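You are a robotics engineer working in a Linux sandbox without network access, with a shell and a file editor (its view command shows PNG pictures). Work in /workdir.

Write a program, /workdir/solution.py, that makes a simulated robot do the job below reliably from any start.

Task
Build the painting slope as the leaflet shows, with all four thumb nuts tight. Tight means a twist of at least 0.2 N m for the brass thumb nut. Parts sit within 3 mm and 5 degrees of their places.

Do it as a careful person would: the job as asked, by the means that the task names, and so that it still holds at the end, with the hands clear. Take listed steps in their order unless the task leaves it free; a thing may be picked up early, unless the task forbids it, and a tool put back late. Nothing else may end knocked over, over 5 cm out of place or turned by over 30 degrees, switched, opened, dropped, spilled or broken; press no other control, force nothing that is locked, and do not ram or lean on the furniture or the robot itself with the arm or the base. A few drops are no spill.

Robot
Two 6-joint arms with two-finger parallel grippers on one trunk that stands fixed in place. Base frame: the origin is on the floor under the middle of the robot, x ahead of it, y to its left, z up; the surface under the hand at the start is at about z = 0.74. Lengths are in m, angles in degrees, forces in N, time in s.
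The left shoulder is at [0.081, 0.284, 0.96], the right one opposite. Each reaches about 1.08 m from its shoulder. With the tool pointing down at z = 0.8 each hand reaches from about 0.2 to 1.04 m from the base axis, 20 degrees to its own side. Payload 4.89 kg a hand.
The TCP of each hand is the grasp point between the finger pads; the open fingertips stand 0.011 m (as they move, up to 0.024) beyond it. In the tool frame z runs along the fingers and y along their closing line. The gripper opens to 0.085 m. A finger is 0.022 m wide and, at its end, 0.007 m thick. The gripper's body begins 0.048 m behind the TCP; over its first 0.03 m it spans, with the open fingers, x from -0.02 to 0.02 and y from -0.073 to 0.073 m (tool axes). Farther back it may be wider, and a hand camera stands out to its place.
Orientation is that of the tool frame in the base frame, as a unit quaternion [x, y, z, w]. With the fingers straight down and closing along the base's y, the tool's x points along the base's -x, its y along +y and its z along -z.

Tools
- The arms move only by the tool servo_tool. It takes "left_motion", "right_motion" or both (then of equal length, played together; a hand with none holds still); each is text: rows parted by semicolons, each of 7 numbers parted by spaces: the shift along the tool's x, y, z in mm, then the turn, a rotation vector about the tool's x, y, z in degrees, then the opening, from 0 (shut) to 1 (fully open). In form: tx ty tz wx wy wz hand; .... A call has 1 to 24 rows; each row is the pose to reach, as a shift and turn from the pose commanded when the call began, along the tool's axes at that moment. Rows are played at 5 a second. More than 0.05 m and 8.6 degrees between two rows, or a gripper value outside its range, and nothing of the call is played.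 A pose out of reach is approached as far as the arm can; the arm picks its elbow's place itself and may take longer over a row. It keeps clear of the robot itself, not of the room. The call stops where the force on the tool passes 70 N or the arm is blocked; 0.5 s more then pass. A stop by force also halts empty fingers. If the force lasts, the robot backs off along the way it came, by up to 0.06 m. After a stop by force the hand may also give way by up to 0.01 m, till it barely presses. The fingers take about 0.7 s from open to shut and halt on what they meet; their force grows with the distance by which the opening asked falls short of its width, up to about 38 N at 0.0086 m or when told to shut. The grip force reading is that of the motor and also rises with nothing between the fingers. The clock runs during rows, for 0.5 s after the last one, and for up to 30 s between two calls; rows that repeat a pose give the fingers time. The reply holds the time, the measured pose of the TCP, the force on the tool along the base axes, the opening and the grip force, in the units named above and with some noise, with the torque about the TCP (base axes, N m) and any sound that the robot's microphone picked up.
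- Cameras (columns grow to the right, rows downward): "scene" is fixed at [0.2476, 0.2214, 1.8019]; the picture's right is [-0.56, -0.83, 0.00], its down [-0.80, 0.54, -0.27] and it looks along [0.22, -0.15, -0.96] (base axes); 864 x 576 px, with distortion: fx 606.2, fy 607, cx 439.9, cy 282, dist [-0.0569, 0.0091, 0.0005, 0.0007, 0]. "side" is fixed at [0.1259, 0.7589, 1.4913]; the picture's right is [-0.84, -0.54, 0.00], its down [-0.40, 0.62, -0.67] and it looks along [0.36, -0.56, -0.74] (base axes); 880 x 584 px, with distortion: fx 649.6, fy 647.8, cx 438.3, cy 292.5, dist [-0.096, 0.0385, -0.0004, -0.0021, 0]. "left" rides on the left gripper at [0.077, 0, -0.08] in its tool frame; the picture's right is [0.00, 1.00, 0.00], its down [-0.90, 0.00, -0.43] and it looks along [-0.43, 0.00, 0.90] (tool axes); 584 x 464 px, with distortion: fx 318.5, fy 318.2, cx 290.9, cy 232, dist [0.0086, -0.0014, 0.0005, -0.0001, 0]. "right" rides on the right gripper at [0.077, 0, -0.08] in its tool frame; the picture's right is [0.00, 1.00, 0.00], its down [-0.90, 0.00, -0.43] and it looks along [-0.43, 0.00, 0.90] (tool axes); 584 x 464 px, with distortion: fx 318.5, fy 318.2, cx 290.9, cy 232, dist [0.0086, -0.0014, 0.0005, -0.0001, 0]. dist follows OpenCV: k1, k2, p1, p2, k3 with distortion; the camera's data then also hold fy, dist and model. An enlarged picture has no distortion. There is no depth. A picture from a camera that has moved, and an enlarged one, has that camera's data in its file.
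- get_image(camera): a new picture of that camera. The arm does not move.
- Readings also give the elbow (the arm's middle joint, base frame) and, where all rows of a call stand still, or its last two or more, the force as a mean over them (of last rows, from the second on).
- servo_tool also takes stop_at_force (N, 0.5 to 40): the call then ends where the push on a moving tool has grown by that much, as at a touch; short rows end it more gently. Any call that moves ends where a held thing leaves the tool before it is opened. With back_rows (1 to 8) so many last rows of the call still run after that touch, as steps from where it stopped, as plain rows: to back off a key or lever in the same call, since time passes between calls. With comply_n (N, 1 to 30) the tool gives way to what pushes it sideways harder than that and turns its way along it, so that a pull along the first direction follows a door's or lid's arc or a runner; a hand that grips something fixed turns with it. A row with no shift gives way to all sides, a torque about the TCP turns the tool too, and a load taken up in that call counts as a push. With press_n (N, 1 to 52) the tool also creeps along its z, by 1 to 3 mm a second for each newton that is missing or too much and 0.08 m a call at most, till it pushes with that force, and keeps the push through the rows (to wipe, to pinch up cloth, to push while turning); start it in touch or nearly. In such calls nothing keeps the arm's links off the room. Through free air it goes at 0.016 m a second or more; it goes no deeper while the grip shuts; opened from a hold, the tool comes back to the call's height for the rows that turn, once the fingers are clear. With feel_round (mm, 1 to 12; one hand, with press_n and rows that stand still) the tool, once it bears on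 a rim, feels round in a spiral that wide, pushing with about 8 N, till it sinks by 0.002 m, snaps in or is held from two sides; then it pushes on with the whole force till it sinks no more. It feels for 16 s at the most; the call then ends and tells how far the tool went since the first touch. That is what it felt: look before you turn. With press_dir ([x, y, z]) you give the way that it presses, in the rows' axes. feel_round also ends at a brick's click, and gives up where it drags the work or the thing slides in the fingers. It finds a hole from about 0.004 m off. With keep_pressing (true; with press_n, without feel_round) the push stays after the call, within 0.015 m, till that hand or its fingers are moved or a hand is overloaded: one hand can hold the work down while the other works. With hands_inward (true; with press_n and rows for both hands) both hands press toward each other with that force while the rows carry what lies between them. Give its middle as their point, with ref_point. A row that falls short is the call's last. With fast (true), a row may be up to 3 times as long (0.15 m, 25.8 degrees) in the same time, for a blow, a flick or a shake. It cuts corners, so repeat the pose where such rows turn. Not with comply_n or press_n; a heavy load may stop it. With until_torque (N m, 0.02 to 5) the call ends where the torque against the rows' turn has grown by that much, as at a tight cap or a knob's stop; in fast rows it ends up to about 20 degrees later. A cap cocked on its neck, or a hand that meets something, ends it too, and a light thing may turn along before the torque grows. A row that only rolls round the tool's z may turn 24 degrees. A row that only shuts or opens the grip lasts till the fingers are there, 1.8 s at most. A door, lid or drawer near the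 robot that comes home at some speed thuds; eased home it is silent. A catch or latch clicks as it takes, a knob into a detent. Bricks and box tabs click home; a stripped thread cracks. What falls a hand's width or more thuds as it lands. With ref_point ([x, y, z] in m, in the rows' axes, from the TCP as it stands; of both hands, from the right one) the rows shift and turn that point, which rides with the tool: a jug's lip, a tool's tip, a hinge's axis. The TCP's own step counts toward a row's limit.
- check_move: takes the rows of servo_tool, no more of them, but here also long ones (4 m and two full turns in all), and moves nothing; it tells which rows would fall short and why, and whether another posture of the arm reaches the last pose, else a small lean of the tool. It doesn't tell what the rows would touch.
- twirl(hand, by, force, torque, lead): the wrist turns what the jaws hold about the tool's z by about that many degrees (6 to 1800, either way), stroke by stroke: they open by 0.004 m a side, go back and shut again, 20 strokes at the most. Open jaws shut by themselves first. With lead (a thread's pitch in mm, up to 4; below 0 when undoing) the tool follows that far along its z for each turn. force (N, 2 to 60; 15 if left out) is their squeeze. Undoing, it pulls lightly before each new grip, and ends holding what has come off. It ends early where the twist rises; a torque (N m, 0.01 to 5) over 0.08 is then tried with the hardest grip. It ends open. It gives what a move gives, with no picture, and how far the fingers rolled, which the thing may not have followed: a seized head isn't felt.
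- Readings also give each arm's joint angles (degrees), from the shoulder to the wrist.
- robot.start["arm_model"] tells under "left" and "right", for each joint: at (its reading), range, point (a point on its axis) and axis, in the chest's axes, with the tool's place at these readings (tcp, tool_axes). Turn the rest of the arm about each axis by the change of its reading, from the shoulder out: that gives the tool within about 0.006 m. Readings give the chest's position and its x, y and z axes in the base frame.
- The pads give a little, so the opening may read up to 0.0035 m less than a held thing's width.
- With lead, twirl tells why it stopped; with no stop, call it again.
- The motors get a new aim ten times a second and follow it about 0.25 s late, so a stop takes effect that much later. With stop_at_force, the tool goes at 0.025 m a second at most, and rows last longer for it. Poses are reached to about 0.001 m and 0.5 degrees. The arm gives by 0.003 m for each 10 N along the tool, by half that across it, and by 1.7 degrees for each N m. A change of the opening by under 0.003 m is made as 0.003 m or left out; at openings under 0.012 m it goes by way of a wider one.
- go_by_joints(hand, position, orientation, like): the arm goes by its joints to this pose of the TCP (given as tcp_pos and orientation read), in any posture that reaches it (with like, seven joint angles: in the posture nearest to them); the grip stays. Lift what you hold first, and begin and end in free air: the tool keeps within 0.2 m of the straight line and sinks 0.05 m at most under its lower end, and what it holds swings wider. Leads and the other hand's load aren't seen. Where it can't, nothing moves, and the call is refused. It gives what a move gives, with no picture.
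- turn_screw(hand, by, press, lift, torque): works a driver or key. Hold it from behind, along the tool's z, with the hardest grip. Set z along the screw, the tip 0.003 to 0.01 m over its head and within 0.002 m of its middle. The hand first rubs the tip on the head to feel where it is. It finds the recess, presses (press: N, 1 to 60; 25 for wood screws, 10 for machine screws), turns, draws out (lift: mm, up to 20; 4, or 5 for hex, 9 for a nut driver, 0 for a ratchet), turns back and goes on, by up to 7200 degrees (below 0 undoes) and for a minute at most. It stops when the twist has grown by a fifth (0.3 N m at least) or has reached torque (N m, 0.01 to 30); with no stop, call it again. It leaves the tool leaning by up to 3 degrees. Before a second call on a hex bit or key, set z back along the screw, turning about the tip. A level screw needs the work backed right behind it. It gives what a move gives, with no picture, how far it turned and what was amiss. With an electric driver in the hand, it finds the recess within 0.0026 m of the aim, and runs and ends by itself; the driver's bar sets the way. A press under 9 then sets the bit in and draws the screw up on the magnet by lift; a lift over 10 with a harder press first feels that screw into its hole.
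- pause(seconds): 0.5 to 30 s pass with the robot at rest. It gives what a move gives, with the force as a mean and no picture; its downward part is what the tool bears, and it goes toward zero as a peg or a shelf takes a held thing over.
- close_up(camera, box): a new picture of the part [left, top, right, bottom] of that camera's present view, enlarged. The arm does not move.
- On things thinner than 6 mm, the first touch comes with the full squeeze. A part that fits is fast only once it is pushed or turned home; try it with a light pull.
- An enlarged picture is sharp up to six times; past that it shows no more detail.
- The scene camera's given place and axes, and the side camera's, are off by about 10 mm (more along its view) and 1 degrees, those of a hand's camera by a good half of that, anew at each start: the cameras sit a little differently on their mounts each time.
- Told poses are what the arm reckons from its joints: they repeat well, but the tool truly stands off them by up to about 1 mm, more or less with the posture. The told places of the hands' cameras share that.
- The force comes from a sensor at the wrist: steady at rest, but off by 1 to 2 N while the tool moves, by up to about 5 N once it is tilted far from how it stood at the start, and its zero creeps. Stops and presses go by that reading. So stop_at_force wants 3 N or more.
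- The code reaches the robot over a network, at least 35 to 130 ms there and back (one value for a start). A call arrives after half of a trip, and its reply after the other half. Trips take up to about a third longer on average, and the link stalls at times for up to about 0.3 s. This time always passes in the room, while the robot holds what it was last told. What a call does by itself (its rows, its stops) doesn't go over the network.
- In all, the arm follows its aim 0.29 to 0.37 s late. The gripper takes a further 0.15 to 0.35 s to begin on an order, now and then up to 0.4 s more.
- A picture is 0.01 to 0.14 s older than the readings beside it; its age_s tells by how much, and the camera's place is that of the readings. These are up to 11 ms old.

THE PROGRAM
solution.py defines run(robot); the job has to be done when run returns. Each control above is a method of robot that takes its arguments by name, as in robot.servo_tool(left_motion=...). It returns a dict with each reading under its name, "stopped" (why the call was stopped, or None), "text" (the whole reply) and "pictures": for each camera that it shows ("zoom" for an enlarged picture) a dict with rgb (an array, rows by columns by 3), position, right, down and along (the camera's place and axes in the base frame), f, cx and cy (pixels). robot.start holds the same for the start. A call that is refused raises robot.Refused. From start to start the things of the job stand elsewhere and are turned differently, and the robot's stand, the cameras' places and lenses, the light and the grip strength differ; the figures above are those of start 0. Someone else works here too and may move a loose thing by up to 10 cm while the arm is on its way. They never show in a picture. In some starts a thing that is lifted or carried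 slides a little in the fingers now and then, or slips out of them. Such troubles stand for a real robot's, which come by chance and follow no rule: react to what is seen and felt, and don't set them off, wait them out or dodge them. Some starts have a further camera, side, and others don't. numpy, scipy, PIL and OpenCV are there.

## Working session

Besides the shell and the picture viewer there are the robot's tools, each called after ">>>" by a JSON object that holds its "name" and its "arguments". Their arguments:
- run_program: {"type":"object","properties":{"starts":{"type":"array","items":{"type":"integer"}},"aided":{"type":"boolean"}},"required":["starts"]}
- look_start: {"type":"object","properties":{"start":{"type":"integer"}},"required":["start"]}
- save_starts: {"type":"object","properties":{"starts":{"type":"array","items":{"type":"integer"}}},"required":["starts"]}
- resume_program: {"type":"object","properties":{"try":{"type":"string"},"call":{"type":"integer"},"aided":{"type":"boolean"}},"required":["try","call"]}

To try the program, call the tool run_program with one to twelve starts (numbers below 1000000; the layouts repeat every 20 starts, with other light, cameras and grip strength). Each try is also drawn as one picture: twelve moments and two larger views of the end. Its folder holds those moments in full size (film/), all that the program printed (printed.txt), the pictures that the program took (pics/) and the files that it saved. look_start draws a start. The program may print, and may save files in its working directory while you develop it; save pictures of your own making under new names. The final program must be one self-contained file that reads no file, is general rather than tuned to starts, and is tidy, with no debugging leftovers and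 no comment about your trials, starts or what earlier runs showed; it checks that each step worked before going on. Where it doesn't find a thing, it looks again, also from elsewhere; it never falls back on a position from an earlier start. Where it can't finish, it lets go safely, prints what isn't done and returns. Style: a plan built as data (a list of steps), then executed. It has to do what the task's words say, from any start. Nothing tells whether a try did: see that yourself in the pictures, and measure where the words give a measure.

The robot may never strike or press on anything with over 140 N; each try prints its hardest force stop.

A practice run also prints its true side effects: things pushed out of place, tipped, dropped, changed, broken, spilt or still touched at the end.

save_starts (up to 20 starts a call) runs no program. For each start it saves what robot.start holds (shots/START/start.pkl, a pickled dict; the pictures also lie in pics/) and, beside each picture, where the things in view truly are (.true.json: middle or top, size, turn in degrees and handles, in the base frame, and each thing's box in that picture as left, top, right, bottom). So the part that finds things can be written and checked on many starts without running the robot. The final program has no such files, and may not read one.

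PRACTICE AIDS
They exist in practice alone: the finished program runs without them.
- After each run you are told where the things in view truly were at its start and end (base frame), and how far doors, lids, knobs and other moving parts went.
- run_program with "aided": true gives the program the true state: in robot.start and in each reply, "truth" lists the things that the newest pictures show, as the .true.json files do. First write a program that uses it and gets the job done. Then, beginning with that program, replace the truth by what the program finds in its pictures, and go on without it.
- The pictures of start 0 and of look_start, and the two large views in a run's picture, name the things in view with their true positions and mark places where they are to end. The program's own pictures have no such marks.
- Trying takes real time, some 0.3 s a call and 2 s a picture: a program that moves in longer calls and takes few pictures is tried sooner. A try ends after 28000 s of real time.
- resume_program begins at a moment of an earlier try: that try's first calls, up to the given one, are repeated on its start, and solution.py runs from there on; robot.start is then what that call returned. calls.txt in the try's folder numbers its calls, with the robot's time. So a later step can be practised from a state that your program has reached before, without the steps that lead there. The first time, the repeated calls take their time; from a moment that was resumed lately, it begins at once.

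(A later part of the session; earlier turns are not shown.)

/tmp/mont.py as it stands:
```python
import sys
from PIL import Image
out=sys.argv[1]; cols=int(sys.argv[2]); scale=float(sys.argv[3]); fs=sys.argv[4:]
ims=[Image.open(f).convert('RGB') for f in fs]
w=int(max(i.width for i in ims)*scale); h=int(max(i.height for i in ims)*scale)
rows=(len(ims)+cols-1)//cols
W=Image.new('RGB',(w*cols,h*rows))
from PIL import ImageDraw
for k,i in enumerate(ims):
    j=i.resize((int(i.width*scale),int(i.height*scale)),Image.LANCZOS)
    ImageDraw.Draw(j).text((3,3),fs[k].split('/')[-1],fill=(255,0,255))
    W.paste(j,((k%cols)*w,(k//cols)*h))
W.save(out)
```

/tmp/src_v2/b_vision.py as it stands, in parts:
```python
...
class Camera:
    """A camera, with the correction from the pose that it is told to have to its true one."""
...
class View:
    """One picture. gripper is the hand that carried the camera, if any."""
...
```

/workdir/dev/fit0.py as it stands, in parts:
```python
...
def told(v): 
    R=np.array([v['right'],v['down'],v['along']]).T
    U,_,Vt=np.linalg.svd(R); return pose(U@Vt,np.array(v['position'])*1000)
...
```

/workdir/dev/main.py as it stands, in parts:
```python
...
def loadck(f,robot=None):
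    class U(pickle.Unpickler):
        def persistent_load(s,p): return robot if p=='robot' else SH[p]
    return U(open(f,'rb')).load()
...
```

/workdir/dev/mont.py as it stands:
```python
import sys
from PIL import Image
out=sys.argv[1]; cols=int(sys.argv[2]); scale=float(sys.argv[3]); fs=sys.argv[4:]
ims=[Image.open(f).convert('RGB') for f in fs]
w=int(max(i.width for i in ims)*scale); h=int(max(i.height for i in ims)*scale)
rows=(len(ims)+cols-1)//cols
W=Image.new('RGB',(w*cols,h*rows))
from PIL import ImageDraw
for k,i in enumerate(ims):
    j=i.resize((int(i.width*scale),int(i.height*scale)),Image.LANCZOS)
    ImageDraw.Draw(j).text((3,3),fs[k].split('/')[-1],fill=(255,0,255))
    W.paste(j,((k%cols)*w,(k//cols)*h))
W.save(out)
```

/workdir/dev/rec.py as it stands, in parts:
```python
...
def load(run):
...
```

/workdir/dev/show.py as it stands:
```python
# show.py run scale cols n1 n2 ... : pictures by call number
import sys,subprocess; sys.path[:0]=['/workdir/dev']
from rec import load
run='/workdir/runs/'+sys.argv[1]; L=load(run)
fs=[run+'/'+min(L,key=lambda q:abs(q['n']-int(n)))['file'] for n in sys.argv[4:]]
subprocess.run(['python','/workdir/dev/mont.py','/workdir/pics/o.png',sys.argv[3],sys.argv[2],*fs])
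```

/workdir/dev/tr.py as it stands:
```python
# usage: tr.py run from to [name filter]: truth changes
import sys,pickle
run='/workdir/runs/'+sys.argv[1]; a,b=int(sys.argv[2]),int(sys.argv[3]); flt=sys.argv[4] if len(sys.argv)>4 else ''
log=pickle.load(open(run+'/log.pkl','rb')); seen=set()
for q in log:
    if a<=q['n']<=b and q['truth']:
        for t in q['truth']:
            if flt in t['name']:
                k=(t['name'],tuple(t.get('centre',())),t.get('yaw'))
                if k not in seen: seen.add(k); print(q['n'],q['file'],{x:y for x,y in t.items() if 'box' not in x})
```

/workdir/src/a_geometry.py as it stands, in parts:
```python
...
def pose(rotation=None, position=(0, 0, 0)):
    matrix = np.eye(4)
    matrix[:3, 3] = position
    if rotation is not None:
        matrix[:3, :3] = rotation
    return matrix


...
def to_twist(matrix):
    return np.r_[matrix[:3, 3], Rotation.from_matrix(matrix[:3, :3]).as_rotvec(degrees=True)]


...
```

```bash
cd /workdir; f(){ echo "--- $1 $2"; awk "/call $2 /{p=1} /call $3 /{p=0} p" runs/$1/out.txt | cut -c1-170 | grep -v "cand\|loose nut"; }; f 015_start3 221 441 | head -120
```

```text
--- 015_start3 221
== 7 slat 5 call 221  real 442 cpu 45
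inspected left slat 0.95 [540.65 168.74 753.56] [ 0.59  0.06 -0.24] 0.37
grasp left 387.82 True 32 [ 10.    -0.    24.84   0.     0.   180.  ] 0.08 0.37
again 0.97 0.99 [ 0.07 -0.09 -0.03  0.04 -0.02  0.  ]
gap 20.1 20 [-0.13 -0.34  1.15]
held 0.94 0.76 [-0.4   0.06 -0.53 -0.02  0.39 -0.04] 20.1 70
slat 5: the left arm was stopped: stopped in row 3 (left hand): the held thing left the tool; the commanded pose is now the measured one
== 7 slat 5 call 234 lost real 462 cpu 46
work found 0.82 [-0.1  -0.34 -0.13  0.09  0.21 -0.04]
  loose thick ledge [414.81   5.57 761.42] 0.63 89.98
  loose thin rail [361.68   5.36 755.87] 2.33 89.91
  loose slat [543.81 163.5  753.22] 0.21 -179.4
  stays cheek 1 0.78 694
  stays cheek 2 0.81 656
  stays tie bar 0.93 45
  stays slat 1 0.92 597
  stays slat 2 0.93 550
  stays slat 3 0.88 627
  stays slat 4 0.9 617
== 7 slat 5 call 271  real 525 cpu 65
inspected left slat 0.95 [544.49 163.52 753.52] [0.68 0.02 0.3 ] 0.69
grasp left 478.2 True 32 [ 35.    -0.    24.84   0.     0.   180.  ] 0.66 0.69
again 0.95 0.99 [-0.07 -0.11 -0.   -0.08  0.03  0.01]
gap 20.1 20 [-0.85 -0.11  1.28]
held 0.92 0.7 [-0.23  0.13  0.18  0.03  0.25 -0.1 ] 20.1 73
held 0.82 0.56 [ 0.45  0.04 -0.16 -0.08  0.13  0.05] 20.1 72
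work 0.75 0.7 [-0.11  0.75 -0.08 -0.09 -0.39  0.01]
off [ 0.62  0.78  0.42 -0.45  0.38 -0.1 ]
held 0.91 0.68 [-0.52  0.03  0.01  0.01 -0.03 -0.03] 20.1 73
work 0.78 0.61 [-0.04 -0.17  0.17  0.02  0.01  0.01]
off [-0.71  0.19 -0.2  -0.04  0.01 -0.07]
down [ 0.51 -0.69  4.09  0.11 -0.03 -0.04] [ 0.   -0.09  1.45]
down [ 0.51 -0.69  4.09  0.11 -0.03 -0.04] [ 0.   -0.09  1.45]
seated 0.9 0.96 [-0.06  0.01 -0.27  0.42 -0.03  0.15]
slat 5: in place
== 8 thin rail call 295  real 573 cpu 67
inspected right thin rail 0.94 [362.05   5.57 755.54] [ 0.37  0.21 -0.33] 1.04
grasp right 453.15 True 36 [-10.     0.    24.65   0.     0.     0.  ] 90.07 1.04
again 0.9 0.89 [-0.   -0.11 -0.2  -0.05 -0.04  0.02]
gap 24.0 24 [-0.18 -0.06  0.53]
held 0.91 0.83 [-0.52 -0.19 -0.7   0.16 -0.94 -0.09] 24.0 98
held 0.92 0.94 [ 0.01  0.14 -0.7  -0.02  0.87  0.02] 24.0 101
work 0.83 0.76 [ 0.38 -0.51  1.18 -0.35 -0.02  0.23]
off [-0.54  1.2  -1.79 -0.03  0.38  0.02]
held 0.87 0.89 [ 0.04  0.06  0.09 -0.05  0.06  0.03] 24.0 100
work 0.81 0.69 [ 0.08  0.19 -0.12  0.01  0.    0.01]
off [ 0.25  0.41  0.17 -0.09  0.43  0.05]
down [ 0.66 -0.1  23.91 -0.04 -0.4   0.05] [-0.2  0.   0.8]
down [-1.03  1.65 16.98 -0.19 -2.23  0.17] [-0.24 -0.41  6.79]
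seated 0.51 0.28 [-0.49 -1.44  7.18  1.06 -1.95 -0.21]
thin rail: the part is not right in its place
== 8 thin rail call 322 lost real 646 cpu 71
work found 0.81 [ 0.32  0.36  0.06  0.01 -0.15 -0.01]
  loose thick ledge [415.25   5.44 760.12] 0.74 90.0
  loose thin rail [617.88 -61.93 838.2 ] 6.92 -170.16
  stays cheek 1 0.76 413
  stays cheek 2 0.7 395
  stays tie bar 0.9 47
  stays slat 1 0.88 598
  stays slat 2 0.92 580
  stays slat 3 0.87 626
  stays slat 4 0.89 622
  stays slat 5 0.92 626
== 8 thin rail call 357  real 705 cpu 91
seated 0.56 0.29 [-0.57 -0.88  9.6   0.72 -4.05  0.14]
seated 0.53 0.54 [ 0.53 -1.4   5.91  0.63 -1.86 -0.41]
inspected left thick ledge 0.92 [415.57   5.45 761.57] [0.32 0.01 1.45] 0.53
inspected left thick ledge 0.93 [415.67   5.6  761.42] [ 0.1   0.14 -0.15] 0.43
inspected left thick ledge 0.94 [415.67   5.49 761.24] [-0.   -0.1  -0.18] 0.4
inspected left thick ledge 0.92 [415.64   5.34 761.23] [-0.02 -0.15 -0.01] 0.42
inspected left thick ledge 0.93 [415.54   5.48 761.41] [-0.1   0.13  0.18] 0.43
inspected left thick ledge 0.93 [415.52   5.47 761.35] [-0.02 -0.01 -0.06] 0.43
inspected left thick ledge 0.93 [415.64   5.48 761.3 ] [ 0.12  0.01 -0.05] 0.35
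inspected left thick ledge 0.93 [415.63   5.51 761.32] [-0.01  0.04  0.02] 0.41
thin rail: no thin rail could be taken the right way
== 8 thin rail call 404 lost real 768 cpu 97
work found 0.82 [ 0.05  0.36 -0.27  0.09 -0.11 -0.01]
  loose thick ledge [414.8    5.33 761.73] 0.7 -89.96
  loose thin rail [617.13 -62.15 838.18] 7.09 -170.22
  stays cheek 1 0.81 388
  stays cheek 2 0.72 364
  stays tie bar 0.93 50
  stays slat 1 0.91 577
  stays slat 2 0.95 554
  stays slat 3 0.89 625
  stays slat 4 0.91 616
  stays slat 5 0.92 621
```

```bash
cd /workdir; f(){ echo "--- $1 $2"; awk "/call $2 /{p=1} /call $3 /{p=0} p" runs/$1/out.txt | cut -c1-170 | grep -v "cand\|loose nut"; }; f 015_start15 106 281 | head -70; sed -n 186,202p runs/015_start15/calls.log | cut -c1-250; grep "out of reach" runs/015_start*/calls.log | cut -c1-400
```

```text
--- 015_start15 106
== 2 tie bar call 106  real 215 cpu 33
tie bar: the left arm was stopped: out of reach
== 2 tie bar call 111 lost real 224 cpu 34
work found 0.78 [-0.72 -0.08 -0.31  0.   -0.16  0.03]
  loose slat [593.18 318.49 753.6 ] 1.03 0.42
  loose slat [594.9  269.86 754.41] 0.12 0.31
  loose slat [595.11 220.73 754.25] 0.24 0.35
  loose slat [592.79 367.49 753.6 ] 0.21 0.47
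  loose slat [593.7  416.45 755.18] 0.23 -179.54
  loose thin rail [417.76  56.66 755.8 ] 0.13 90.28
  loose tie bar [ 371.96 -330.58  744.76] 92.24 -85.11
  loose thick ledge [470.82  56.9  761.89] 0.51 90.29
  stays cheek 1 0.84 1578
  stays cheek 2 0.85 1578
== 2 tie bar call 148  real 279 cpu 50
inspected right tie bar 0.88 [ 372.47 -330.61  745.91] [ 0.5  -0.03  1.14] 88.78
grasp right 1295.59 False 36.0 [-72.    22.15  -0.   -90.    -0.    -0.  ] -85.15 1.23
again 0.86 0.82 [-0.   -0.05  0.05  0.05  0.01  0.03]
gap 24.0 24.0 [0.65 0.46 0.66]
held 0.88 1.0 [ 0.33 -0.37  0.44  0.12 -0.4   0.38] 24.0 85
held 0.89 1.0 [ 0.32 -1.15 -0.28  0.12  0.12 -0.46] 24.0 87
again 0.84 0.84 [ 0.59 -1.45  0.33  0.14 -0.17 -1.16]
gap 9.9 10 [ 2.4  -0.79  0.3 ]
held 0.93 1.0 [-0.27 -0.35 -1.17  0.09 -0.94  0.12] 9.9 54
held 0.91 1.0 [ 0.49  0.23 -0.11 -0.04  0.9  -0.11] 9.9 54
work 0.86 0.88 [-0.69 -0.35 -1.19  0.06 -0.01  0.04]
off [-0.08 -0.12  1.97 -0.14  0.94 -0.06]
held 0.89 1.0 [-0.08 -0.01  0.21 -0.    0.44 -0.02] 9.9 54
work 0.84 0.88 [-0.25 -0.11 -0.11  0.02 -0.01 -0.02]
off [-0.58  0.13  0.74  0.06  0.61 -0.04]
down [-0.85 -0.04  0.99 -0.13  0.28 -0.15] [-0.77  0.39  3.03]
down [-0.85 -0.04  0.99 -0.13  0.28 -0.15] [-0.77  0.39  3.03]
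seated 0.89 1.0 [-0.27 -0.08  0.25  0.02 -0.23  0.02]
tie bar: in place
== 3 slat 1 call 186  real 356 cpu 54
inspected left slat 0.97 [593.01 416.45 752.76] [-0.68 -0.   -2.42] 0.74
grasp left 488.45 True 32 [ 10.    -0.    24.84   0.     0.   180.  ] 0.41 0.74
again 0.98 0.99 [ 0.02  0.01  0.06 -0.03  0.05  0.  ]
gap 0.0 20 [ 0.11 -0.49  2.56]
slat 1: the fingers missed the slat
== 3 slat 1 call 196 lost real 369 cpu 55
work found 0.76 [ 0.76  0.27  0.56  0.01 -0.1   0.06]
  loose slat [593.23 318.46 753.21] 0.12 0.42
  loose slat [593.58 269.53 753.51] 0.83 0.55
  loose slat [593.87 220.41 753.54] 0.09 0.41
  loose slat [593.   367.49 753.4 ] 0.45 0.47
  loose slat [593.02 421.46 753.4 ] 0.71 -179.43
  loose thin rail [416.97  56.23 755.09] 0.1 90.42
  loose thick ledge [469.84  56.65 761.37] 1.33 90.42
  stays cheek 1 0.83 1327
  stays cheek 2 0.82 1436
  stays tie bar 0.79 516
== 3 slat 1 call 234  real 433 cpu 72
inspected left slat 0.96 [593.11 367.38 753.3 ] [ 0.11 -0.11 -0.1 ] 0.73
grasp left 489.36 True 32 [-10.     0.    24.84   0.     0.     0.  ] 0.43 0.73
again 0.97 0.99 [ 0.04 -0.02 -0.07 -0.03  0.01 -0.  ]
gap 0.0 20 [-0.07 -0.27  1.88]
slat 1: the fingers missed the slat
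== 3 slat 1 call 244 lost real 449 cpu 74
work found 0.75 [ 0.16  0.22  0.24 -0.02  0.03  0.03]
  loose slat [593.21 318.58 753.21] 0.7 0.45
  loose slat [594.88 269.79 754.44] 0.18 0.35
  loose slat [595.11 220.68 754.21] 0.42 0.38
  loose slat [593.25 371.55 755.02] 0.87 -1.59
  loose slat [593.12 421.13 755.39] 0.36 -179.48
  loose thin rail [417.8   56.61 755.6 ] 0.28 90.3
  loose thick ledge [470.83  56.8  761.72] 0.28 90.34
  stays cheek 1 0.85 1351
  stays cheek 2 0.84 1456
186 355s(0.6) get_image [] {'camera': 'left'} 
187 359s(2.0) servo_tool ['left'] {} p[564.8, 347.3, 908.2] F[0.4, -0.3, 0.0] T[0.05, 0.08, 0.03] g85.2 
188 360s(0.7) get_image [] {'camera': 'left'} 
189 361s(1.0) servo_tool ['left'] {} p[563.3, 486.8, 907.9] F[-0.1, -0.7, 0.4] T[0.09, 0.01, 0.02] g85.2 
190 361s(0.7) get_image [] {'camera': 'left'} 
191 363s(1.1) servo_tool ['left'] {} p[582.8, 417.4, 890.6] F[0.1, 0.1, 0.0] T[-0.01, 0.06, 0.01] g32.1 
192 364s(1.6) servo_tool ['left'] {'stop_at_force': np.float64(4.0)} p[582.7, 417.2, 816.1] F[0.5, -0.2, 0.6] T[0.05, 0.12, 0.04] g32.1 
193 365s(1.0) get_image [] {'camera': 'left'} 
194 366s(0.8) servo_tool ['left'] {'stop_at_force': np.float64(4.0009281080897265)} p[582.5, 417.1, 803.1] F[0.0, -0.7, 0.5] T[0.09, 0.04, 0.02] g32.1 
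195 367s(0.9) servo_tool ['left'] {'stop_at_force': 5} p[582.1, 416.3, 780.4] F[0.0, -0.4, 0.3] T[0.07, 0.04, 0.02] g32.1 
196 369s(1.6) servo_tool ['left'] {} p[582.2, 416.5, 781.9] F[0.1, -0.2, 3.5] T[0.04, 0.05, 0.03] g0.0 
197 370s(1.3) pause [] {'seconds': 0.5} 
198 372s(1.5) pause [] {'seconds': 0.5} 
199 374s(2.0) servo_tool ['left'] {} p[582.3, 416.5, 782.3] F[-0.3, -0.8, 3.6] T[0.11, 0.07, 0.03] g8.1 
200 376s(2.1) servo_tool ['left'] {'stop_at_force': 6} p[582.3, 417.7, 841.1] F[0.2, -0.4, -0.2] T[0.08, 0.07, 0.0] g8.1 
201 377s(1.5) servo_tool ['left'] {} p[349.8, 701.0, 1052.0] F[0.4, -0.7, -0.2] T[0.12, 0.09, 0.01] g8.1 
202 379s(1.8) servo_tool ['right'] {} p[480.7, -279.5, 1100.8] F[1.1, 0.2, 0.4] T[-0.01, 0.12, 0.01] g85.2 
runs/015_start15/calls.log:111 224s(0.7) servo_tool ['left'] {} p[329.3, -304.8, 902.6] F[1.0, -0.5, 0.2] T[0.1, 0.16, 0.02] g85.2 left hand out of reach, approached as far as the arm can: row 5 (row 5: the arm would meet the other arm; short by 0.029 m and 0.0 degrees)
runs/015_start15/calls.log:115 226s(0.4) servo_tool ['left'] {'stop_at_force': 6} p[329.4, -304.6, 908.6] F[0.4, 0.1, 0.0] T[0.0, 0.08, 0.0] g85.2 left hand out of reach, approached as far as the arm can: row 1 (row 1: the arm would meet the other arm; short by 0.024 m and 0.0 degrees)
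```

```bash
cd /workdir; python - <<'E'
import sys; sys.path[:0]=['dev','src']
from main import *
from f_build import *
for c in (54,82,106,111,148,186,196,234,244,281):
    try: b,lost,n=loadck('runs/015_start15/ck%d.pkl'%c)
    except OSError: continue
    for h in b.hands[1:]: print(c,h.side,h.bias,h.pose[:3,3],h.aim[:3,3],h.landings,to_twist(h.camera.mount))
E
grep "\['left'\]" runs/015_start15/calls.log | sed -n '1,200p' | awk '$1>100 && $1<200' | cut -c1-150
```

```text
54 left [-0.11  2.34 -2.37] [ 349.59  701.44 1050.13] [ 350.  700. 1050.] 3 [ -1.08  -1.76 -17.18  -0.1   -0.17   0.38]
82 left [ 0.99  0.44 -3.  ] [587.89 217.54 949.  ] [588.42 217.3  948.92] 3 [ -1.08  -1.76 -17.18  -0.1   -0.17   0.38]
106 left [ 0.99  0.44 -3.  ] [ 348.19  699.94 1047.9 ] [ 350.  700. 1050.] 3 [ -1.08  -1.76 -17.18  -0.1   -0.17   0.38]
111 left [-0.52 -1.55 -3.07] [ 328.78 -306.35  899.53] [ 328.78 -306.35  899.53] 0 [ -1.08  -1.76 -17.18  -0.1   -0.17   0.38]
148 left [-0.12  0.23 -3.34] [ 349.98  700.03 1050.06] [ 350.  700. 1050.] 3 [ -1.08  -1.76 -17.18  -0.1   -0.17   0.38]
186 left [-0.62 -1.09 -3.31] [702.88  87.61 945.69] [702.92  87.69 945.71] 3 [ -1.08  -1.76 -17.18  -0.1   -0.17   0.38]
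196 left [ 1.16  0.31 -2.85] [583.36 416.81 779.05] [582.96 416.67 777.65] 3 [ -1.08  -1.76 -17.18  -0.1   -0.17   0.38]
234 left [-0.19  2.61 -2.35] [604.31 -32.19 931.55] [604.35 -33.5  930.9 ] 3 [ -1.08  -1.76 -17.18  -0.1   -0.17   0.38]
244 left [ 1.1   0.24 -3.1 ] [583.6  367.44 778.7 ] [583.21 367.61 778.09] 3 [ -1.08  -1.76 -17.18  -0.1   -0.17   0.38]
281 left [ 0.14  0.4  -3.27] [ 349.74  700.3  1048.43] [ 350.  700. 1050.] 3 [ -1.08  -1.76 -17.18  -0.1   -0.17   0.38]
108 220s(2.4) servo_tool ['left'] {} p[498.7, 202.2, 977.1] F[0.0, -0.1, 0.5] T[0.04, 0.02, 0.01] g85.2 
109 222s(1.8) servo_tool ['left'] {} p[439.3, -295.0, 903.1] F[0.0, -0.2, 0.1] T[0.04, 0.05, 0.01] g85.2 
111 224s(0.7) servo_tool ['left'] {} p[329.3, -304.8, 902.6] F[1.0, -0.5, 0.2] T[0.1, 0.16, 0.02] g85.2 left hand out of reach, approached as far as t
114 225s(0.4) servo_tool ['left'] {} p[329.5, -304.7, 902.4] F[0.8, -0.5, 0.3] T[0.11, 0.15, 0.02] g85.2 
115 226s(0.4) servo_tool ['left'] {'stop_at_force': 6} p[329.4, -304.6, 908.6] F[0.4, 0.1, 0.0] T[0.0, 0.08, 0.0] g85.2 left hand out of reach, approa
116 228s(2.1) servo_tool ['left'] {} p[478.7, 421.4, 1105.0] F[0.6, -0.5, -0.3] T[0.08, 0.09, 0.0] g85.2 
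118 230s(1.5) servo_tool ['left'] {} p[690.2, 419.8, 1104.4] F[0.8, -0.9, 0.1] T[0.14, 0.12, -0.02] g85.2 
120 233s(1.6) servo_tool ['left'] {} p[660.1, 149.7, 1104.6] F[0.8, -0.5, 0.7] T[0.08, 0.12, 0.0] g85.2 
122 235s(1.1) servo_tool ['left'] {} p[480.3, 150.2, 1104.0] F[1.3, -0.8, 0.1] T[0.13, 0.2, -0.03] g85.2 
124 238s(1.9) servo_tool ['left'] {} p[350.1, 699.8, 1053.4] F[0.3, -0.4, 0.1] T[0.08, 0.07, 0.01] g85.2 
165 322s(3.4) servo_tool ['left'] {} p[509.6, 126.5, 898.8] F[2.0, -0.8, 0.2] T[0.09, 0.26, -0.19] g23.7 
166 322s(0.8) servo_tool ['left'] {'stop_at_force': np.float64(4.0)} p[509.7, 126.6, 898.8] F[1.7, -0.8, 0.2] T[0.09, 0.22, -0.16] g23.7 
168 325s(1.6) servo_tool ['left'] {'stop_at_force': np.float64(4.016233007540972)} p[500.7, 104.2, 870.4] F[1.9, -1.3, 0.2] T[0.15, 0.23, -0.19] g23.7
169 326s(1.2) servo_tool ['left'] {'stop_at_force': 5} p[496.1, 89.5, 855.2] F[2.2, -1.5, 0.2] T[0.14, 0.28, -0.23] g23.7 
170 327s(1.0) servo_tool ['left'] {} p[496.1, 89.7, 855.0] F[2.5, -0.2, 0.1] T[0.26, 0.3, -0.09] g9.9 
176 343s(5.3) servo_tool ['left'] {'stop_at_force': np.float64(7.531809183461736)} p[633.4, 85.8, 869.6] F[-0.3, -0.1, 0.0] T[0.03, 0.0, 0.03] g9.9 
178 345s(1.2) servo_tool ['left'] {'stop_at_force': np.float64(4.076414310282172)} p[633.3, 85.3, 848.5] F[-0.2, -0.5, -0.2] T[0.07, 0.0, 0.05] g9.9 
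180 349s(3.1) servo_tool ['left'] {'stop_at_force': 8} p[633.5, 85.0, 813.9] F[-1.0, 0.5, 3.4] T[0.03, 0.01, 0.05] g9.9 
181 351s(1.3) servo_tool ['left'] {} p[633.5, 85.2, 812.6] F[0.2, -0.1, 0.7] T[0.02, 0.05, 0.04] g18.0 
182 352s(1.4) servo_tool ['left'] {'stop_at_force': 6} p[633.1, 85.1, 842.6] F[0.3, -0.1, 0.2] T[0.03, 0.09, 0.0] g18.0 
183 353s(1.0) servo_tool ['left'] {} p[562.7, 88.1, 948.8] F[0.3, -0.2, -0.1] T[0.04, 0.07, 0.02] g85.2 
185 355s(0.9) servo_tool ['left'] {} p[703.5, 88.7, 949.0] F[-0.1, -0.1, 0.2] T[0.0, 0.03, 0.01] g85.2 
187 359s(2.0) servo_tool ['left'] {} p[564.8, 347.3, 908.2] F[0.4, -0.3, 0.0] T[0.05, 0.08, 0.03] g85.2 
189 361s(1.0) servo_tool ['left'] {} p[563.3, 486.8, 907.9] F[-0.1, -0.7, 0.4] T[0.09, 0.01, 0.02] g85.2 
191 363s(1.1) servo_tool ['left'] {} p[582.8, 417.4, 890.6] F[0.1, 0.1, 0.0] T[-0.01, 0.06, 0.01] g32.1 
192 364s(1.6) servo_tool ['left'] {'stop_at_force': np.float64(4.0)} p[582.7, 417.2, 816.1] F[0.5, -0.2, 0.6] T[0.05, 0.12, 0.04] g32.1 
194 366s(0.8) servo_tool ['left'] {'stop_at_force': np.float64(4.0009281080897265)} p[582.5, 417.1, 803.1] F[0.0, -0.7, 0.5] T[0.09, 0.04, 0.02] g32.1
195 367s(0.9) servo_tool ['left'] {'stop_at_force': 5} p[582.1, 416.3, 780.4] F[0.0, -0.4, 0.3] T[0.07, 0.04, 0.02] g32.1 
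196 369s(1.6) servo_tool ['left'] {} p[582.2, 416.5, 781.9] F[0.1, -0.2, 3.5] T[0.04, 0.05, 0.03] g0.0 
199 374s(2.0) servo_tool ['left'] {} p[582.3, 416.5, 782.3] F[-0.3, -0.8, 3.6] T[0.11, 0.07, 0.03] g8.1 
```

```bash
cd /workdir; python - <<'E'
import sys,glob,pickle; sys.path[:0]=['dev','src']
from f_build import *
for f in sorted(glob.glob('shots/*/start.pkl'),key=lambda f:int(f.split('/')[1])):
    s=pickle.load(open(f,'rb')); out=[]
    for side in('left','right'):
        T=pose(Rotation.from_quat(s[side+'_orientation']).as_matrix(),np.array(s[side+'_tcp_pos'])*1000)
        v=View(Camera(side),s['pictures'][side])
        out.append(to_twist(inv(T)@v.told@inv(CAMERA_IN_TOOL)))
    print(f.split('/')[1],*out,s['pictures']['left']['f'])
print(s.keys(), s['pictures']['left'].keys()); print(s['arm_model']['left'])
E
```

```text
0 [ 0.38  0.27 -0.52 -0.05  0.03 -0.08] [ 0.05  0.7  -0.25  0.    0.01 -0.01] 318.5
1 [-0.04 -0.72 -0.54  0.04  0.04  0.01] [ 0.53 -0.21  0.12  0.08 -0.02  0.05] 318.5
2 [ 0.34 -0.25 -0.77 -0.01 -0.02  0.09] [ 0.41  0.12 -0.29  0.03 -0.07  0.07] 318.5
3 [-0.06  0.3  -0.75  0.11  0.08  0.05] [-0.39  0.5   0.3   0.06  0.08  0.01] 318.5
4 [ 0.    0.77 -0.6  -0.11  0.    0.06] [-0.42  0.42 -0.02 -0.15  0.03  0.02] 318.5
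5 [-0.03 -0.54 -0.33  0.07  0.05  0.07] [ 0.48 -0.13 -0.12  0.06  0.06  0.04] 318.5
6 [-0.09 -0.63 -0.6  -0.02 -0.04  0.08] [ 0.46 -0.26 -0.24 -0.   -0.03  0.12] 318.5
7 [-0.22 -0.19 -0.42 -0.    0.06 -0.  ] [ 0.29 -0.63 -0.01 -0.13  0.02  0.06] 318.5
8 [ 0.13 -0.38 -0.77  0.03 -0.01  0.02] [ 0.44  0.2  -0.16 -0.03 -0.04  0.04] 318.5
9 [-0.3  -0.14 -0.5   0.02 -0.   -0.07] [-0.56 -0.29  0.34  0.05  0.03 -0.06] 318.5
10 [ 0.04  0.58 -0.27  0.03  0.03 -0.02] [-0.61  0.55  0.09  0.08 -0.05 -0.04] 318.5
11 [-0.02 -0.55 -0.53  0.01  0.05  0.03] [ 0.63 -0.57  0.13 -0.02  0.02 -0.  ] 318.5
12 [-0.04  0.31 -0.44 -0.04  0.05  0.04] [-0.78  0.13 -0.08 -0.06  0.02  0.04] 318.5
13 [ 0.05 -0.6  -0.46  0.07  0.03  0.04] [ 0.49 -0.19  0.09  0.03  0.07  0.03] 318.5
14 [ 0.    0.2  -0.7   0.03  0.    0.08] [-0.76  0.23 -0.06  0.03  0.07  0.14] 318.5
15 [-0.98  0.23  2.91 -0.07  0.08 -0.02] [ 0.16  0.93 -0.14 -0.06  0.16 -0.04] 318.5
16 [ 0.42 -0.35 -0.28  0.01  0.09  0.03] [ 0.22  0.05 -0.09  0.02  0.08  0.02] 318.5
17 [-0.35 -0.44 -0.56  0.1   0.03  0.11] [ 0.   -0.8  -0.    0.04  0.07  0.03] 318.5
18 [-0.18 -0.51 -0.37  0.01  0.06 -0.01] [ 0.21 -0.49  0.11  0.06  0.01  0.02] 318.5
19 [ 0.56 -0.42 -0.54  0.03  0.05 -0.1 ] [ 0.73  0.45 -0.07  0.02  0.07 -0.06] 318.5
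dict_keys(['stopped', 'text', 'time_s', 'left_tcp_pos', 'left_orientation', 'left_ft_force', 'left_torque', 'left_finger_gap', 'left_finger_force', 'left_joint angles', 'left_elbow', 'right_tcp_pos', 'right_orientation', 'right_ft_force', 'right_torque', 'right_finger_gap', 'right_finger_force', 'right_joint angles', 'right_elbow', 'chest position', 'chest axes', 'pictures', 'arm_model']) dict_keys(['position', 'right', 'down', 'along', 'f', 'cx', 'cy', 'fy', 'dist', 'model', 'age_s', 'rgb'])
{'at': [-4.84, 12.98, 0.0, 96.88, 109.87, 89.95, -4.82], 'range': [[-170.0, 170.0], [-95.0, 112.0], [0.0, 0.0], [2.0, 164.0], [-66.0, 273.0], [-170.0, 170.0], [-175.0, 175.0]], 'point': [[0.06, 0.42, 0.0], [0.0716, 0.2825, 0.0], [0.0716, 0.2825, 0.0], [0.1557, 0.4211, 0.4141], [0.5231, 0.4522, 0.281], [0.5338, 0.3256, 0.281], [0.6335, 0.334, 0.181]], 'axis': [[0.0, 0.0, -1.0], [-0.0843, 0.9964, 0.0], [0.0, 0.0, 0.0], [-0.0843, 0.9964, 0.0], [0.0843, -0.9964, 0.0], [0.9964, 0.0843, 0.0003], [-0.0003, 0.0009, 1.0]], 'slides': [False, False, False, False, False, False, False], 'tcp': [0.6335, 0.3338, 0.039], 'tool_axes': [[-1.0, -0.0004, -0.0003], [-0.0004, 1.0, -0.0009], [0.0003, -0.0009, -1.0]]}
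```

```bash
cd /workdir; python - <<'E'
import sys,glob,pickle,re; sys.path[:0]=['dev','src']
from f_build import *
for d in sorted(glob.glob('runs/01[35]_*')):
    log=pickle.load(open(d+'/log.pkl','rb')); P={}
    for l in open(d+'/calls.log'):
        m=re.match(r"(\d+) .*?\['(\w+)'\].* p\[(.*?)\]",l)
        if m: P[int(m[1])]=(m[2],np.array(eval(m[3])))
    R={'left':[],'right':[]}
    for q in log:
        if q['n']-1 in P and P[q['n']-1][0]==q['cam']:
            told=pose(Rotation.from_matrix(np.c_[q['right'],q['down'],q['along']]).as_matrix(),np.array(q['position'])*1000)@inv(CAMERA_IN_TOOL)
            w=told[:3,3]-P[q['n']-1][1]; R[q['cam']].append((w,told[:3,:3]))
    for k,v in R.items():
        A=np.concatenate([np.c_[np.eye(3),r] for w,r in v]); b=np.concatenate([w for w,r in v])
        x=np.linalg.lstsq(A,b,rcond=None)[0]
        print(d[5:],k,len(v),'world',x[:3],'tool',x[3:],'res',np.std(A@x-b).round(2))
E
```

```text
013_start0 left 191 world [-0.39  0.15  0.58] tool [0.   0.04 0.06] res 0.16
013_start0 right 91 world [0.05 0.62 0.07] tool [0.01 0.   0.05] res 0.15
013_start1 left 137 world [-0.17 -0.43  0.31] tool [-0.02 -0.05 -0.01] res 0.16
013_start1 right 82 world [-0.48 -0.05  0.08] tool [-0.04 -0.1   0.11] res 0.14
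013_start15 left 21 world [-0.63  0.27  0.32] tool [-1.7   0.03  3.29] res 0.18
013_start15 right 16 world [-0.26  0.57  0.12] tool [-0.04  0.12  0.16] res 0.13
013_start16 left 141 world [-0.49 -0.2   0.46] tool [-0.01 -0.08  0.11] res 0.16
013_start16 right 68 world [-0.47  0.35  0.18] tool [-0.06 -0.07  0.26] res 0.15
013_start2 left 130 world [-0.33 -0.52  0.7 ] tool [-0.01 -0.03  0.09] res 0.16
013_start2 right 116 world [-0.58  0.16  0.07] tool [0.02 0.01 0.03] res 0.16
013_start7 left 145 world [ 0.3  -0.37  0.6 ] tool [-0.02  0.    0.17] res 0.15
013_start7 right 102 world [-0.25 -0.5   0.07] tool [ 0.03 -0.02  0.08] res 0.15
015_start1 left 236 world [-0.17 -0.44  0.43] tool [-0.03 -0.07  0.09] res 0.15
015_start1 right 132 world [-0.45 -0.12  0.05] tool [-0.   -0.02  0.09] res 0.16
015_start13 left 95 world [-0.03 -0.43  0.43] tool [ 0.03 -0.09  0.11] res 0.16
015_start13 right 139 world [-0.52 -0.29 -0.01] tool [-0.01 -0.01  0.07] res 0.15
015_start15 left 79 world [-0.59  0.28  0.51] tool [-1.67  0.01  3.5 ] res 0.15
015_start15 right 69 world [-0.23  0.65  0.05] tool [-0.03  0.05  0.14] res 0.15
015_start18 left 131 world [ 0.27 -0.57  0.56] tool [-0.03  0.08  0.07] res 0.16
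015_start18 right 139 world [-0.35 -0.52  0.04] tool [-0.02  0.03  0.03] res 0.16
015_start2 left 69 world [-0.37 -0.46  0.85] tool [-0.03 -0.06  0.28] res 0.17
015_start2 right 104 world [-0.59  0.16  0.04] tool [ 0.01 -0.01  0.  ] res 0.16
015_start3 left 157 world [-0.36  0.46  0.63] tool [-0.02 -0.09  0.04] res 0.16
015_start3 right 98 world [0.33 0.51 0.17] tool [-0.03 -0.03  0.21] res 0.15
015_start7 left 83 world [ 0.31 -0.45  0.45] tool [0.02 0.03 0.02] res 0.15
015_start7 right 80 world [-0.29 -0.48  0.2 ] tool [-0.03 -0.06  0.22] res 0.14
```

```bash
cd /workdir; python dev/tr.py 015_start3 60 420 cheek | cut -c1-200; python dev/tr.py 015_start3 290 420 rail | cut -c1-200; sed -n 306,322p runs/015_start3/calls.log | cut -c1-330; python dev/show.py 015_start3 1.2 2 311 318 320 350
```

```text
62 pics/062_right.png {'name': 'sloping cheek', 'centre': [0.55, -0.17, 0.793], 'size': [0.014, 0.192, 0.088], 'yaw': -90.0, 'tilt': 0, 'foot_top_z': [0.749, 0.837]}
62 pics/062_right.png {'name': 'sloping cheek', 'centre': [0.55, -0.225, 0.793], 'size': [0.014, 0.192, 0.088], 'yaw': -90.0, 'tilt': 0, 'foot_top_z': [0.749, 0.837]}
67 pics/067_right.png {'name': 'sloping cheek', 'centre': [0.55, -0.225, 0.818], 'size': [0.014, 0.192, 0.088], 'yaw': -90.0, 'tilt': 0, 'foot_top_z': [0.774, 0.862]}
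70 pics/070_right.png {'name': 'sloping cheek', 'centre': [0.694, 0.032, 0.836], 'size': [0.014, 0.192, 0.088], 'yaw': -171.0, 'tilt': 0, 'foot_top_z': [0.792, 0.88]}
72 pics/072_right.png {'name': 'sloping cheek', 'centre': [0.693, 0.032, 0.816], 'size': [0.014, 0.192, 0.088], 'yaw': -171.0, 'tilt': 0, 'foot_top_z': [0.772, 0.86]}
77 pics/077_right.png {'name': 'sloping cheek', 'centre': [0.694, 0.032, 0.799], 'size': [0.014, 0.192, 0.088], 'yaw': -171.0, 'tilt': 1, 'foot_top_z': [0.754, 0.845]}
91 pics/091_right.png {'name': 'sloping cheek', 'centre': [0.55, -0.17, 0.818], 'size': [0.014, 0.192, 0.088], 'yaw': -90.0, 'tilt': 0, 'foot_top_z': [0.774, 0.862]}
93 pics/093_right.png {'name': 'sloping cheek', 'centre': [0.516, 0.003, 0.837], 'size': [0.014, 0.192, 0.088], 'yaw': -171.0, 'tilt': 0, 'foot_top_z': [0.793, 0.881]}
95 pics/095_right.png {'name': 'sloping cheek', 'centre': [0.516, 0.004, 0.817], 'size': [0.014, 0.192, 0.088], 'yaw': -171.0, 'tilt': 1, 'foot_top_z': [0.772, 0.862]}
100 pics/100_right.png {'name': 'sloping cheek', 'centre': [0.516, 0.004, 0.801], 'size': [0.014, 0.192, 0.088], 'yaw': -171.0, 'tilt': 1, 'foot_top_z': [0.756, 0.847]}
173 pics/173_left.png {'name': 'sloping cheek', 'centre': [0.694, 0.031, 0.799], 'size': [0.014, 0.192, 0.088], 'yaw': -171.0, 'tilt': 1, 'foot_top_z': [0.754, 0.845]}
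368 pics/368_right.png {'name': 'sloping cheek', 'centre': [0.516, 0.004, 0.802], 'size': [0.014, 0.192, 0.088], 'yaw': -171.0, 'tilt': 1, 'foot_top_z': [0.756, 0.847]}
293 pics/293_left.png {'name': 'thin rail', 'centre': [0.362, 0.005, 0.755], 'size': [0.23, 0.024, 0.012], 'yaw': -90.0, 'tilt': 0, 'foot_top_z': [0.749, 0.761]}
309 pics/309_right.png {'name': 'thin rail', 'centre': [0.362, 0.006, 0.781], 'size': [0.23, 0.024, 0.012], 'yaw': -90.0, 'tilt': 0, 'foot_top_z': [0.775, 0.787]}
312 pics/312_right.png {'name': 'thin rail', 'centre': [0.62, -0.063, 0.874], 'size': [0.23, 0.024, 0.012], 'yaw': -171.0, 'tilt': 2, 'foot_top_z': [0.864, 0.883]}
314 pics/314_right.png {'name': 'thin rail', 'centre': [0.62, -0.063, 0.855], 'size': [0.23, 0.024, 0.012], 'yaw': -171.0, 'tilt': 2, 'foot_top_z': [0.846, 0.865]}
320 pics/320_right.png {'name': 'thin rail', 'centre': [0.617, -0.063, 0.838], 'size': [0.23, 0.024, 0.012], 'yaw': -170.0, 'tilt': 7, 'foot_top_z': [0.819, 0.858]}
306 594s(1.5) servo_tool ['right'] {'stop_at_force': 5} p[362.1, -5.2, 780.2] F[-0.1, 0.3, 0.3] T[-0.04, -0.02, -0.01] g35.5 
307 596s(2.4) servo_tool ['right'] {} p[362.1, -5.2, 780.2] F[-0.4, -0.1, 0.1] T[0.08, -0.04, 0.0] g24.0 
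308 599s(3.0) servo_tool ['right'] {'stop_at_force': 4.5} p[362.4, -4.5, 805.7] F[0.0, -0.6, -0.4] T[0.09, 0.0, -0.03] g24.0 
309 600s(0.8) get_image [] {'camera': 'right'} 
310 614s(13.8) servo_tool ['right'] {'stop_at_force': np.float64(4.047626565008038)} p[610.2, -64.2, 900.1] F[-0.3, 0.5, -0.5] T[-0.09, -0.04, -0.01] g24.0 
311 615s(0.6) servo_tool ['right'] {'stop_at_force': np.float64(4.047626565008038)} p[610.2, -64.2, 900.1] F[-0.4, 0.5, -0.5] T[-0.09, -0.05, -0.02] g24.0 
312 615s(0.9) get_image [] {'camera': 'right'} 
313 618s(2.1) servo_tool ['right'] {'stop_at_force': np.float64(4.037737756860486)} p[610.8, -64.7, 881.7] F[-0.3, -0.6, -0.3] T[0.08, -0.04, 0.0] g24.0 
314 619s(0.8) get_image [] {'camera': 'right'} 
315 621s(2.0) servo_tool ['right'] {'stop_at_force': 8} p[610.8, -65.2, 875.8] F[-0.2, 0.0, 0.8] T[0.0, -0.09, 0.01] g24.0 STOP stopped in row 4 (right hand): the force on the tool changed by as much as was asked; the commanded pose now lies on the row's line, as far along as the tool got 
316 639s(17.4) servo_tool ['right'] {'press_n': 9, 'feel_round': 3, 'press_dir': [0.0085, 0.0022, 1.0]} p[607.9, -63.8, 868.6] F[-0.8, -0.3, 0.6] T[0.02, -0.05, 0.0] g24.0 STOP stopped in row 2 (right hand): it sank and bears again, or is held from two sides; the commanded pose is now the measured one the right tool went since t
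317 641s(2.3) servo_tool ['right'] {} p[608.0, -63.8, 868.6] F[-0.3, -0.3, 0.2] T[0.02, -0.05, -0.01] g32.0 
318 642s(1.0) servo_tool ['right'] {'stop_at_force': 6} p[607.8, -63.6, 898.1] F[-0.3, 0.5, -0.6] T[-0.07, -0.05, -0.04] g32.0 
319 643s(1.1) servo_tool ['right'] {} p[578.6, 0.9, 978.5] F[-0.1, -0.1, 0.0] T[0.01, -0.02, -0.02] g84.8 
320 644s(0.7) get_image [] {'camera': 'right'} 
321 645s(0.9) servo_tool ['right'] {} p[600.0, -137.2, 979.4] F[0.2, 0.0, 0.0] T[0.0, 0.03, -0.02] g84.8 
322 645s(0.8) get_image [] {'camera': 'right'} 
```

View /workdir/pics/o.png

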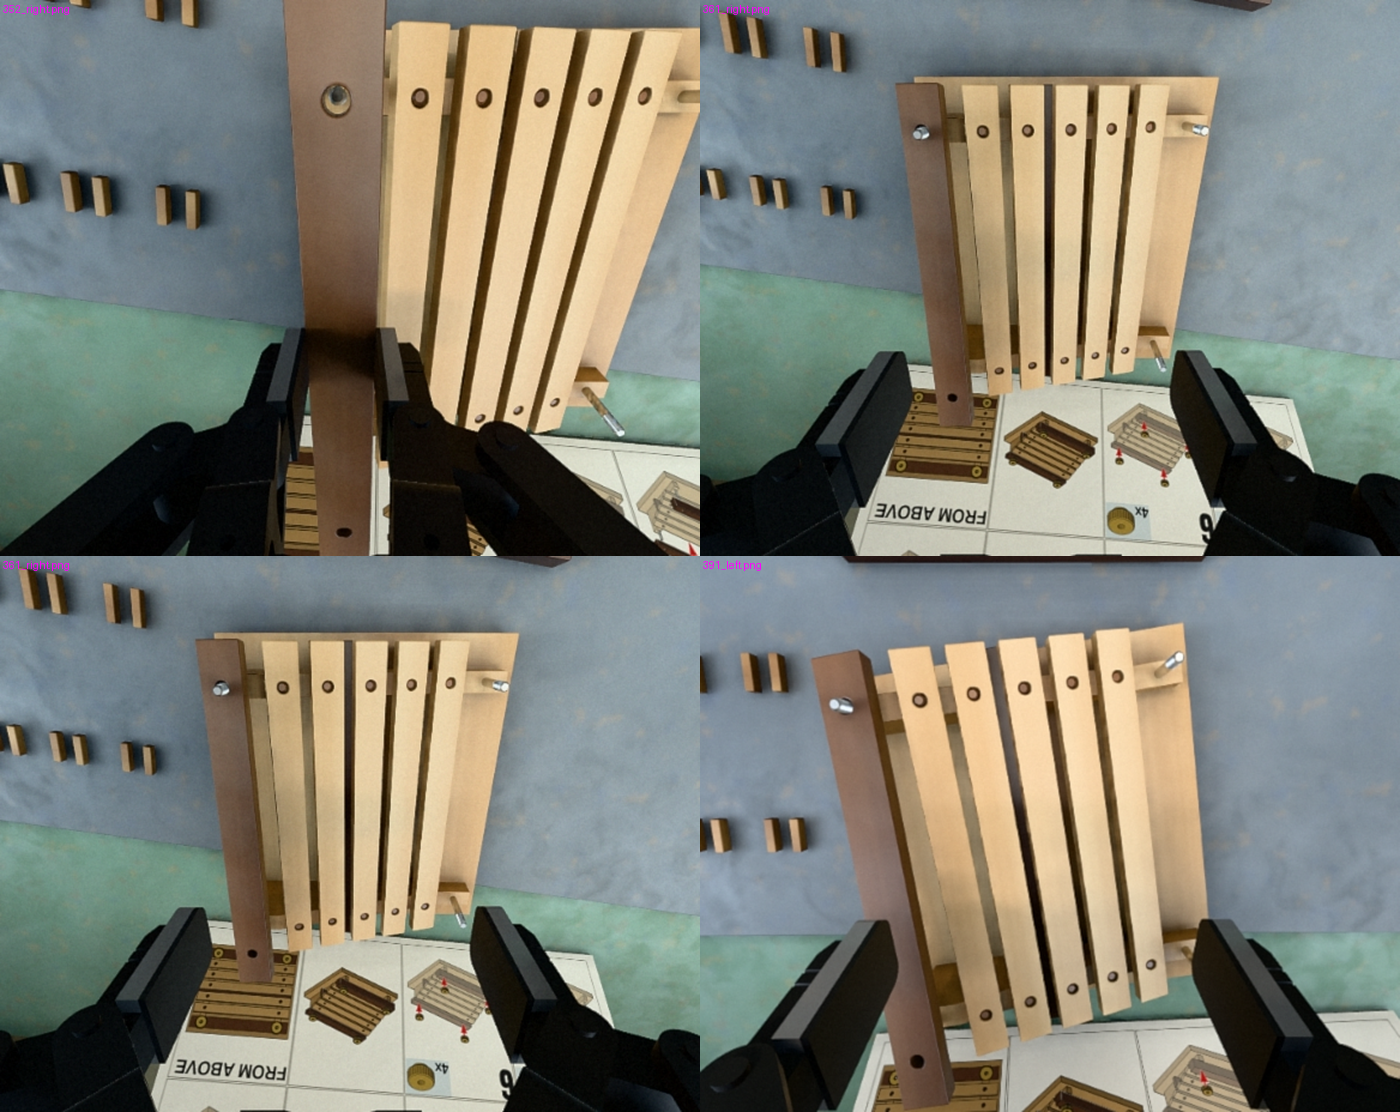

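```bash
cd /workdir; grep -c feel_round runs/015*/calls.log; python - <<'E'
import glob,re,collections,numpy as np
np.set_printoptions(precision=2,suppress=True,linewidth=170)
H=collections.defaultdict(list)
for f in sorted(glob.glob('runs/015*/out.txt')):
    cur='';k=0; prev=None
    for l in open(f):
        if l.startswith('inspected'): cur=re.match(r'inspected \w+ ([a-z ]+)',l).group(1).strip()
        if l.startswith('gap'): k=0
        if l.startswith('held'):
            v=[float(x) for x in re.findall(r'\[(.*?)\]',l)[0].split()]; H[cur,min(k,2)].append(v+[float(l.split()[1])]); k+=1
            if np.abs(v).max()>2.5 or float(l.split()[1])<0.7: print('BIG',f[5:16],cur,l.strip())
        if l.startswith('down'):
            v=[float(x) for x in re.findall(r'\[(.*?)\]',l)[0].split()]
            if prev and l!=prev and prev.startswith('down'): print(f[5:16],cur,prev.strip(),'->',l.strip())
        prev=l
for k,v in sorted(H.items()): v=np.array(v); print(k,len(v),'med',np.median(v,axis=0),'sd',1.48*np.median(abs(v-np.median(v,axis=0)),axis=0))
E
```

```text
runs/015_start1/calls.log:3
runs/015_start13/calls.log:1
runs/015_start15/calls.log:0
runs/015_start18/calls.log:1
runs/015_start2/calls.log:4
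runs/015_start3/calls.log:1
runs/015_start7/calls.log:3
015_start1/ nut down [ 0.11 -0.12 14.37  0.25  0.    0.  ] [-0.1  0.2  1. ] -> down [ 0.65 -0.55  6.96  0.37  0.    0.  ] [-0.97  1.02  6.33]
BIG 015_start1/ nut held 0.92 0.76 [ 0.6  -0.69  1.07  3.03  2.17 -0.  ] 25.2 62
BIG 015_start1/ nut held 0.86 1.0 [ 0.18 -0.17 -0.62 -0.73  3.    0.  ] 25.2 86
015_start1/ nut down [-0.23 -0.28 13.12  0.23  0.    0.  ] [ 2.  -0.1 -0.6] -> down [ 0.9  -1.21  6.11  0.33  0.    0.  ] [ 1.43 -0.58  5.54]
BIG 015_start1/ nut held 0.92 1.0 [ 0.47  0.2   0.42 -0.52  2.66 -0.  ] 25.9 84
015_start1/ nut down [-0.33  0.61 11.93  0.21  0.    0.  ] [-0.3  0.4  1.1] -> down [2.2  0.22 4.53 0.07 0.   0.  ] [-0.24  0.5   6.27]
015_start13 nut down [ 0.37  0.31 10.8   0.54  0.    0.  ] [ 0.   0.5 -1.5] -> down [ 6.89 -1.28  0.99  0.63  0.    0.  ] [ 2.11 -1.01  6.97]
015_start18 nut down [ 0.09 -0.29 14.55  0.13  0.    0.  ] [-0.4 -1.1  1.3] -> down [ 0.18 -0.04  7.75  0.38  0.    0.  ] [-1.78 -1.9   6.66]
015_start2/ nut down [-0.16  0.2  15.47  0.19  0.    0.  ] [-0.1 -0.4  0.4] -> down [-1.29 -1.4   7.87  0.48  0.    0.  ] [-0.18 -0.02  6.43]
015_start2/ nut down [ 0.45  0.09 13.61  0.11  0.    0.  ] [ 0.5 -0.6 -0.6] -> down [0.25 0.76 4.81 0.76 0.   0.  ] [ 0.28 -1.15  7.09]
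015_start2/ nut down [-0.26 -0.15 14.54  0.09  0.    0.  ] [ 0.3 -0.5 -0.6] -> down [-0.48 -1.76  5.33  0.43  0.    0.  ] [ 1.13 -0.81  7.18]
015_start2/ nut down [-0.51  0.39 13.28  0.08  0.    0.  ] [ 0.8 -0.9 -0.2] -> down [-1.07 -1.44  5.08  0.49  0.    0.  ] [ 0.81 -1.65  6.38]
015_start3/ thin rail down [ 0.66 -0.1  23.91 -0.04 -0.4   0.05] [-0.2  0.   0.8] -> down [-1.03  1.65 16.98 -0.19 -2.23  0.17] [-0.24 -0.41  6.79]
015_start7/ nut down [-0.31 -0.36 14.8   0.47  0.    0.  ] [-0.4  0.   0.9] -> down [ 2.33 -2.48  5.34  0.42  0.    0.  ] [-1.03  0.15  7.61]
015_start7/ nut down [-0.03 -0.44 14.62  0.33  0.    0.  ] [-0.4 -0.2  1.7] -> down [-0.24 -0.41  7.61  0.29  0.    0.  ] [-1.5  -0.66  6.32]
015_start7/ nut down [ 0.48  0.1  14.29  0.32  0.    0.  ] [-1.5  0.4  2. ] -> down [ 0.97 -0.95  4.29  0.52  0.    0.  ] [0.92 0.29 8.04]
('cheek', 0) 14 med [-0.01 -0.03  0.04 -0.04  0.06 -0.01  0.81] sd [0.23 0.25 0.24 0.2  0.09 0.14 0.01]
('cheek', 1) 14 med [-0.01 -0.02  0.    0.    0.03  0.    0.82] sd [0.04 0.13 0.03 0.17 0.04 0.04 0.05]
('cheek', 2) 20 med [ 0.03  0.01 -0.03  0.03 -0.04  0.01  0.83] sd [0.04 0.08 0.02 0.13 0.04 0.02 0.04]
('nut', 0) 29 med [-0.35 -0.02  0.9   0.6   0.37  0.    0.9 ] sd [0.4  0.33 0.36 0.89 0.77 0.   0.01]
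('nut', 1) 20 med [ 0.05 -0.05 -0.04 -0.17 -0.14  0.    0.92] sd [0.19 0.05 0.48 0.26 0.44 0.   0.04]
('nut', 2) 28 med [ 0.02  0.   -0.03 -0.01  0.    0.    0.94] sd [0.11 0.05 0.17 0.17 0.19 0.   0.04]
('slat', 0) 38 med [ 0.01  0.01 -0.39  0.02  0.03 -0.01  0.93] sd [0.44 0.15 0.3  0.06 0.42 0.13 0.04]
('slat', 1) 30 med [ 0.08  0.06 -0.18  0.01  0.04  0.03  0.9 ] sd [0.27 0.08 0.27 0.06 0.31 0.05 0.03]
('slat', 2) 38 med [-0.04  0.    0.04  0.03 -0.01  0.    0.91] sd [0.27 0.01 0.21 0.06 0.13 0.01 0.03]
('thick ledge', 0) 5 med [-0.39  0.01 -0.6   0.02 -0.26  0.09  0.92] sd [0.73 0.1  0.74 0.01 0.8  0.01 0.03]
('thick ledge', 1) 5 med [ 0.05 -0.02 -0.31 -0.07  0.08 -0.03  0.95] sd [1.08 0.03 0.01 0.06 0.24 0.09 0.03]
('thick ledge', 2) 8 med [-0.07  0.01  0.01  0.06 -0.03 -0.01  0.91] sd [0.39 0.01 0.28 0.04 0.05 0.01 0.02]
('thin rail', 0) 6 med [-0.19 -0.07 -0.8   0.12 -0.68 -0.03  0.91] sd [0.58 0.12 0.12 0.08 0.44 0.15 0.01]
('thin rail', 1) 6 med [-0.01  0.07 -0.57 -0.03  0.36 -0.05  0.94] sd [0.64 0.17 0.27 0.12 0.47 0.08 0.04]
('thin rail', 2) 10 med [ 0.1   0.01  0.01  0.01 -0.01  0.    0.9 ] sd [0.49 0.03 0.15 0.1  0.16 0.01 0.03]
('tie bar', 0) 8 med [-0.34 -0.12 -0.7  -0.01 -0.8   0.    0.94] sd [0.49 0.23 0.47 0.05 0.24 0.1  0.01]
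('tie bar', 1) 8 med [ 0.36  0.11 -0.21  0.06  0.21 -0.04  0.94] sd [0.3  0.15 0.16 0.14 0.14 0.07 0.04]
('tie bar', 2) 7 med [-0.08 -0.01  0.17 -0.02 -0.04 -0.02  0.94] sd [0.31 0.06 0.33 0.04 0.71 0.06 0.03]
```

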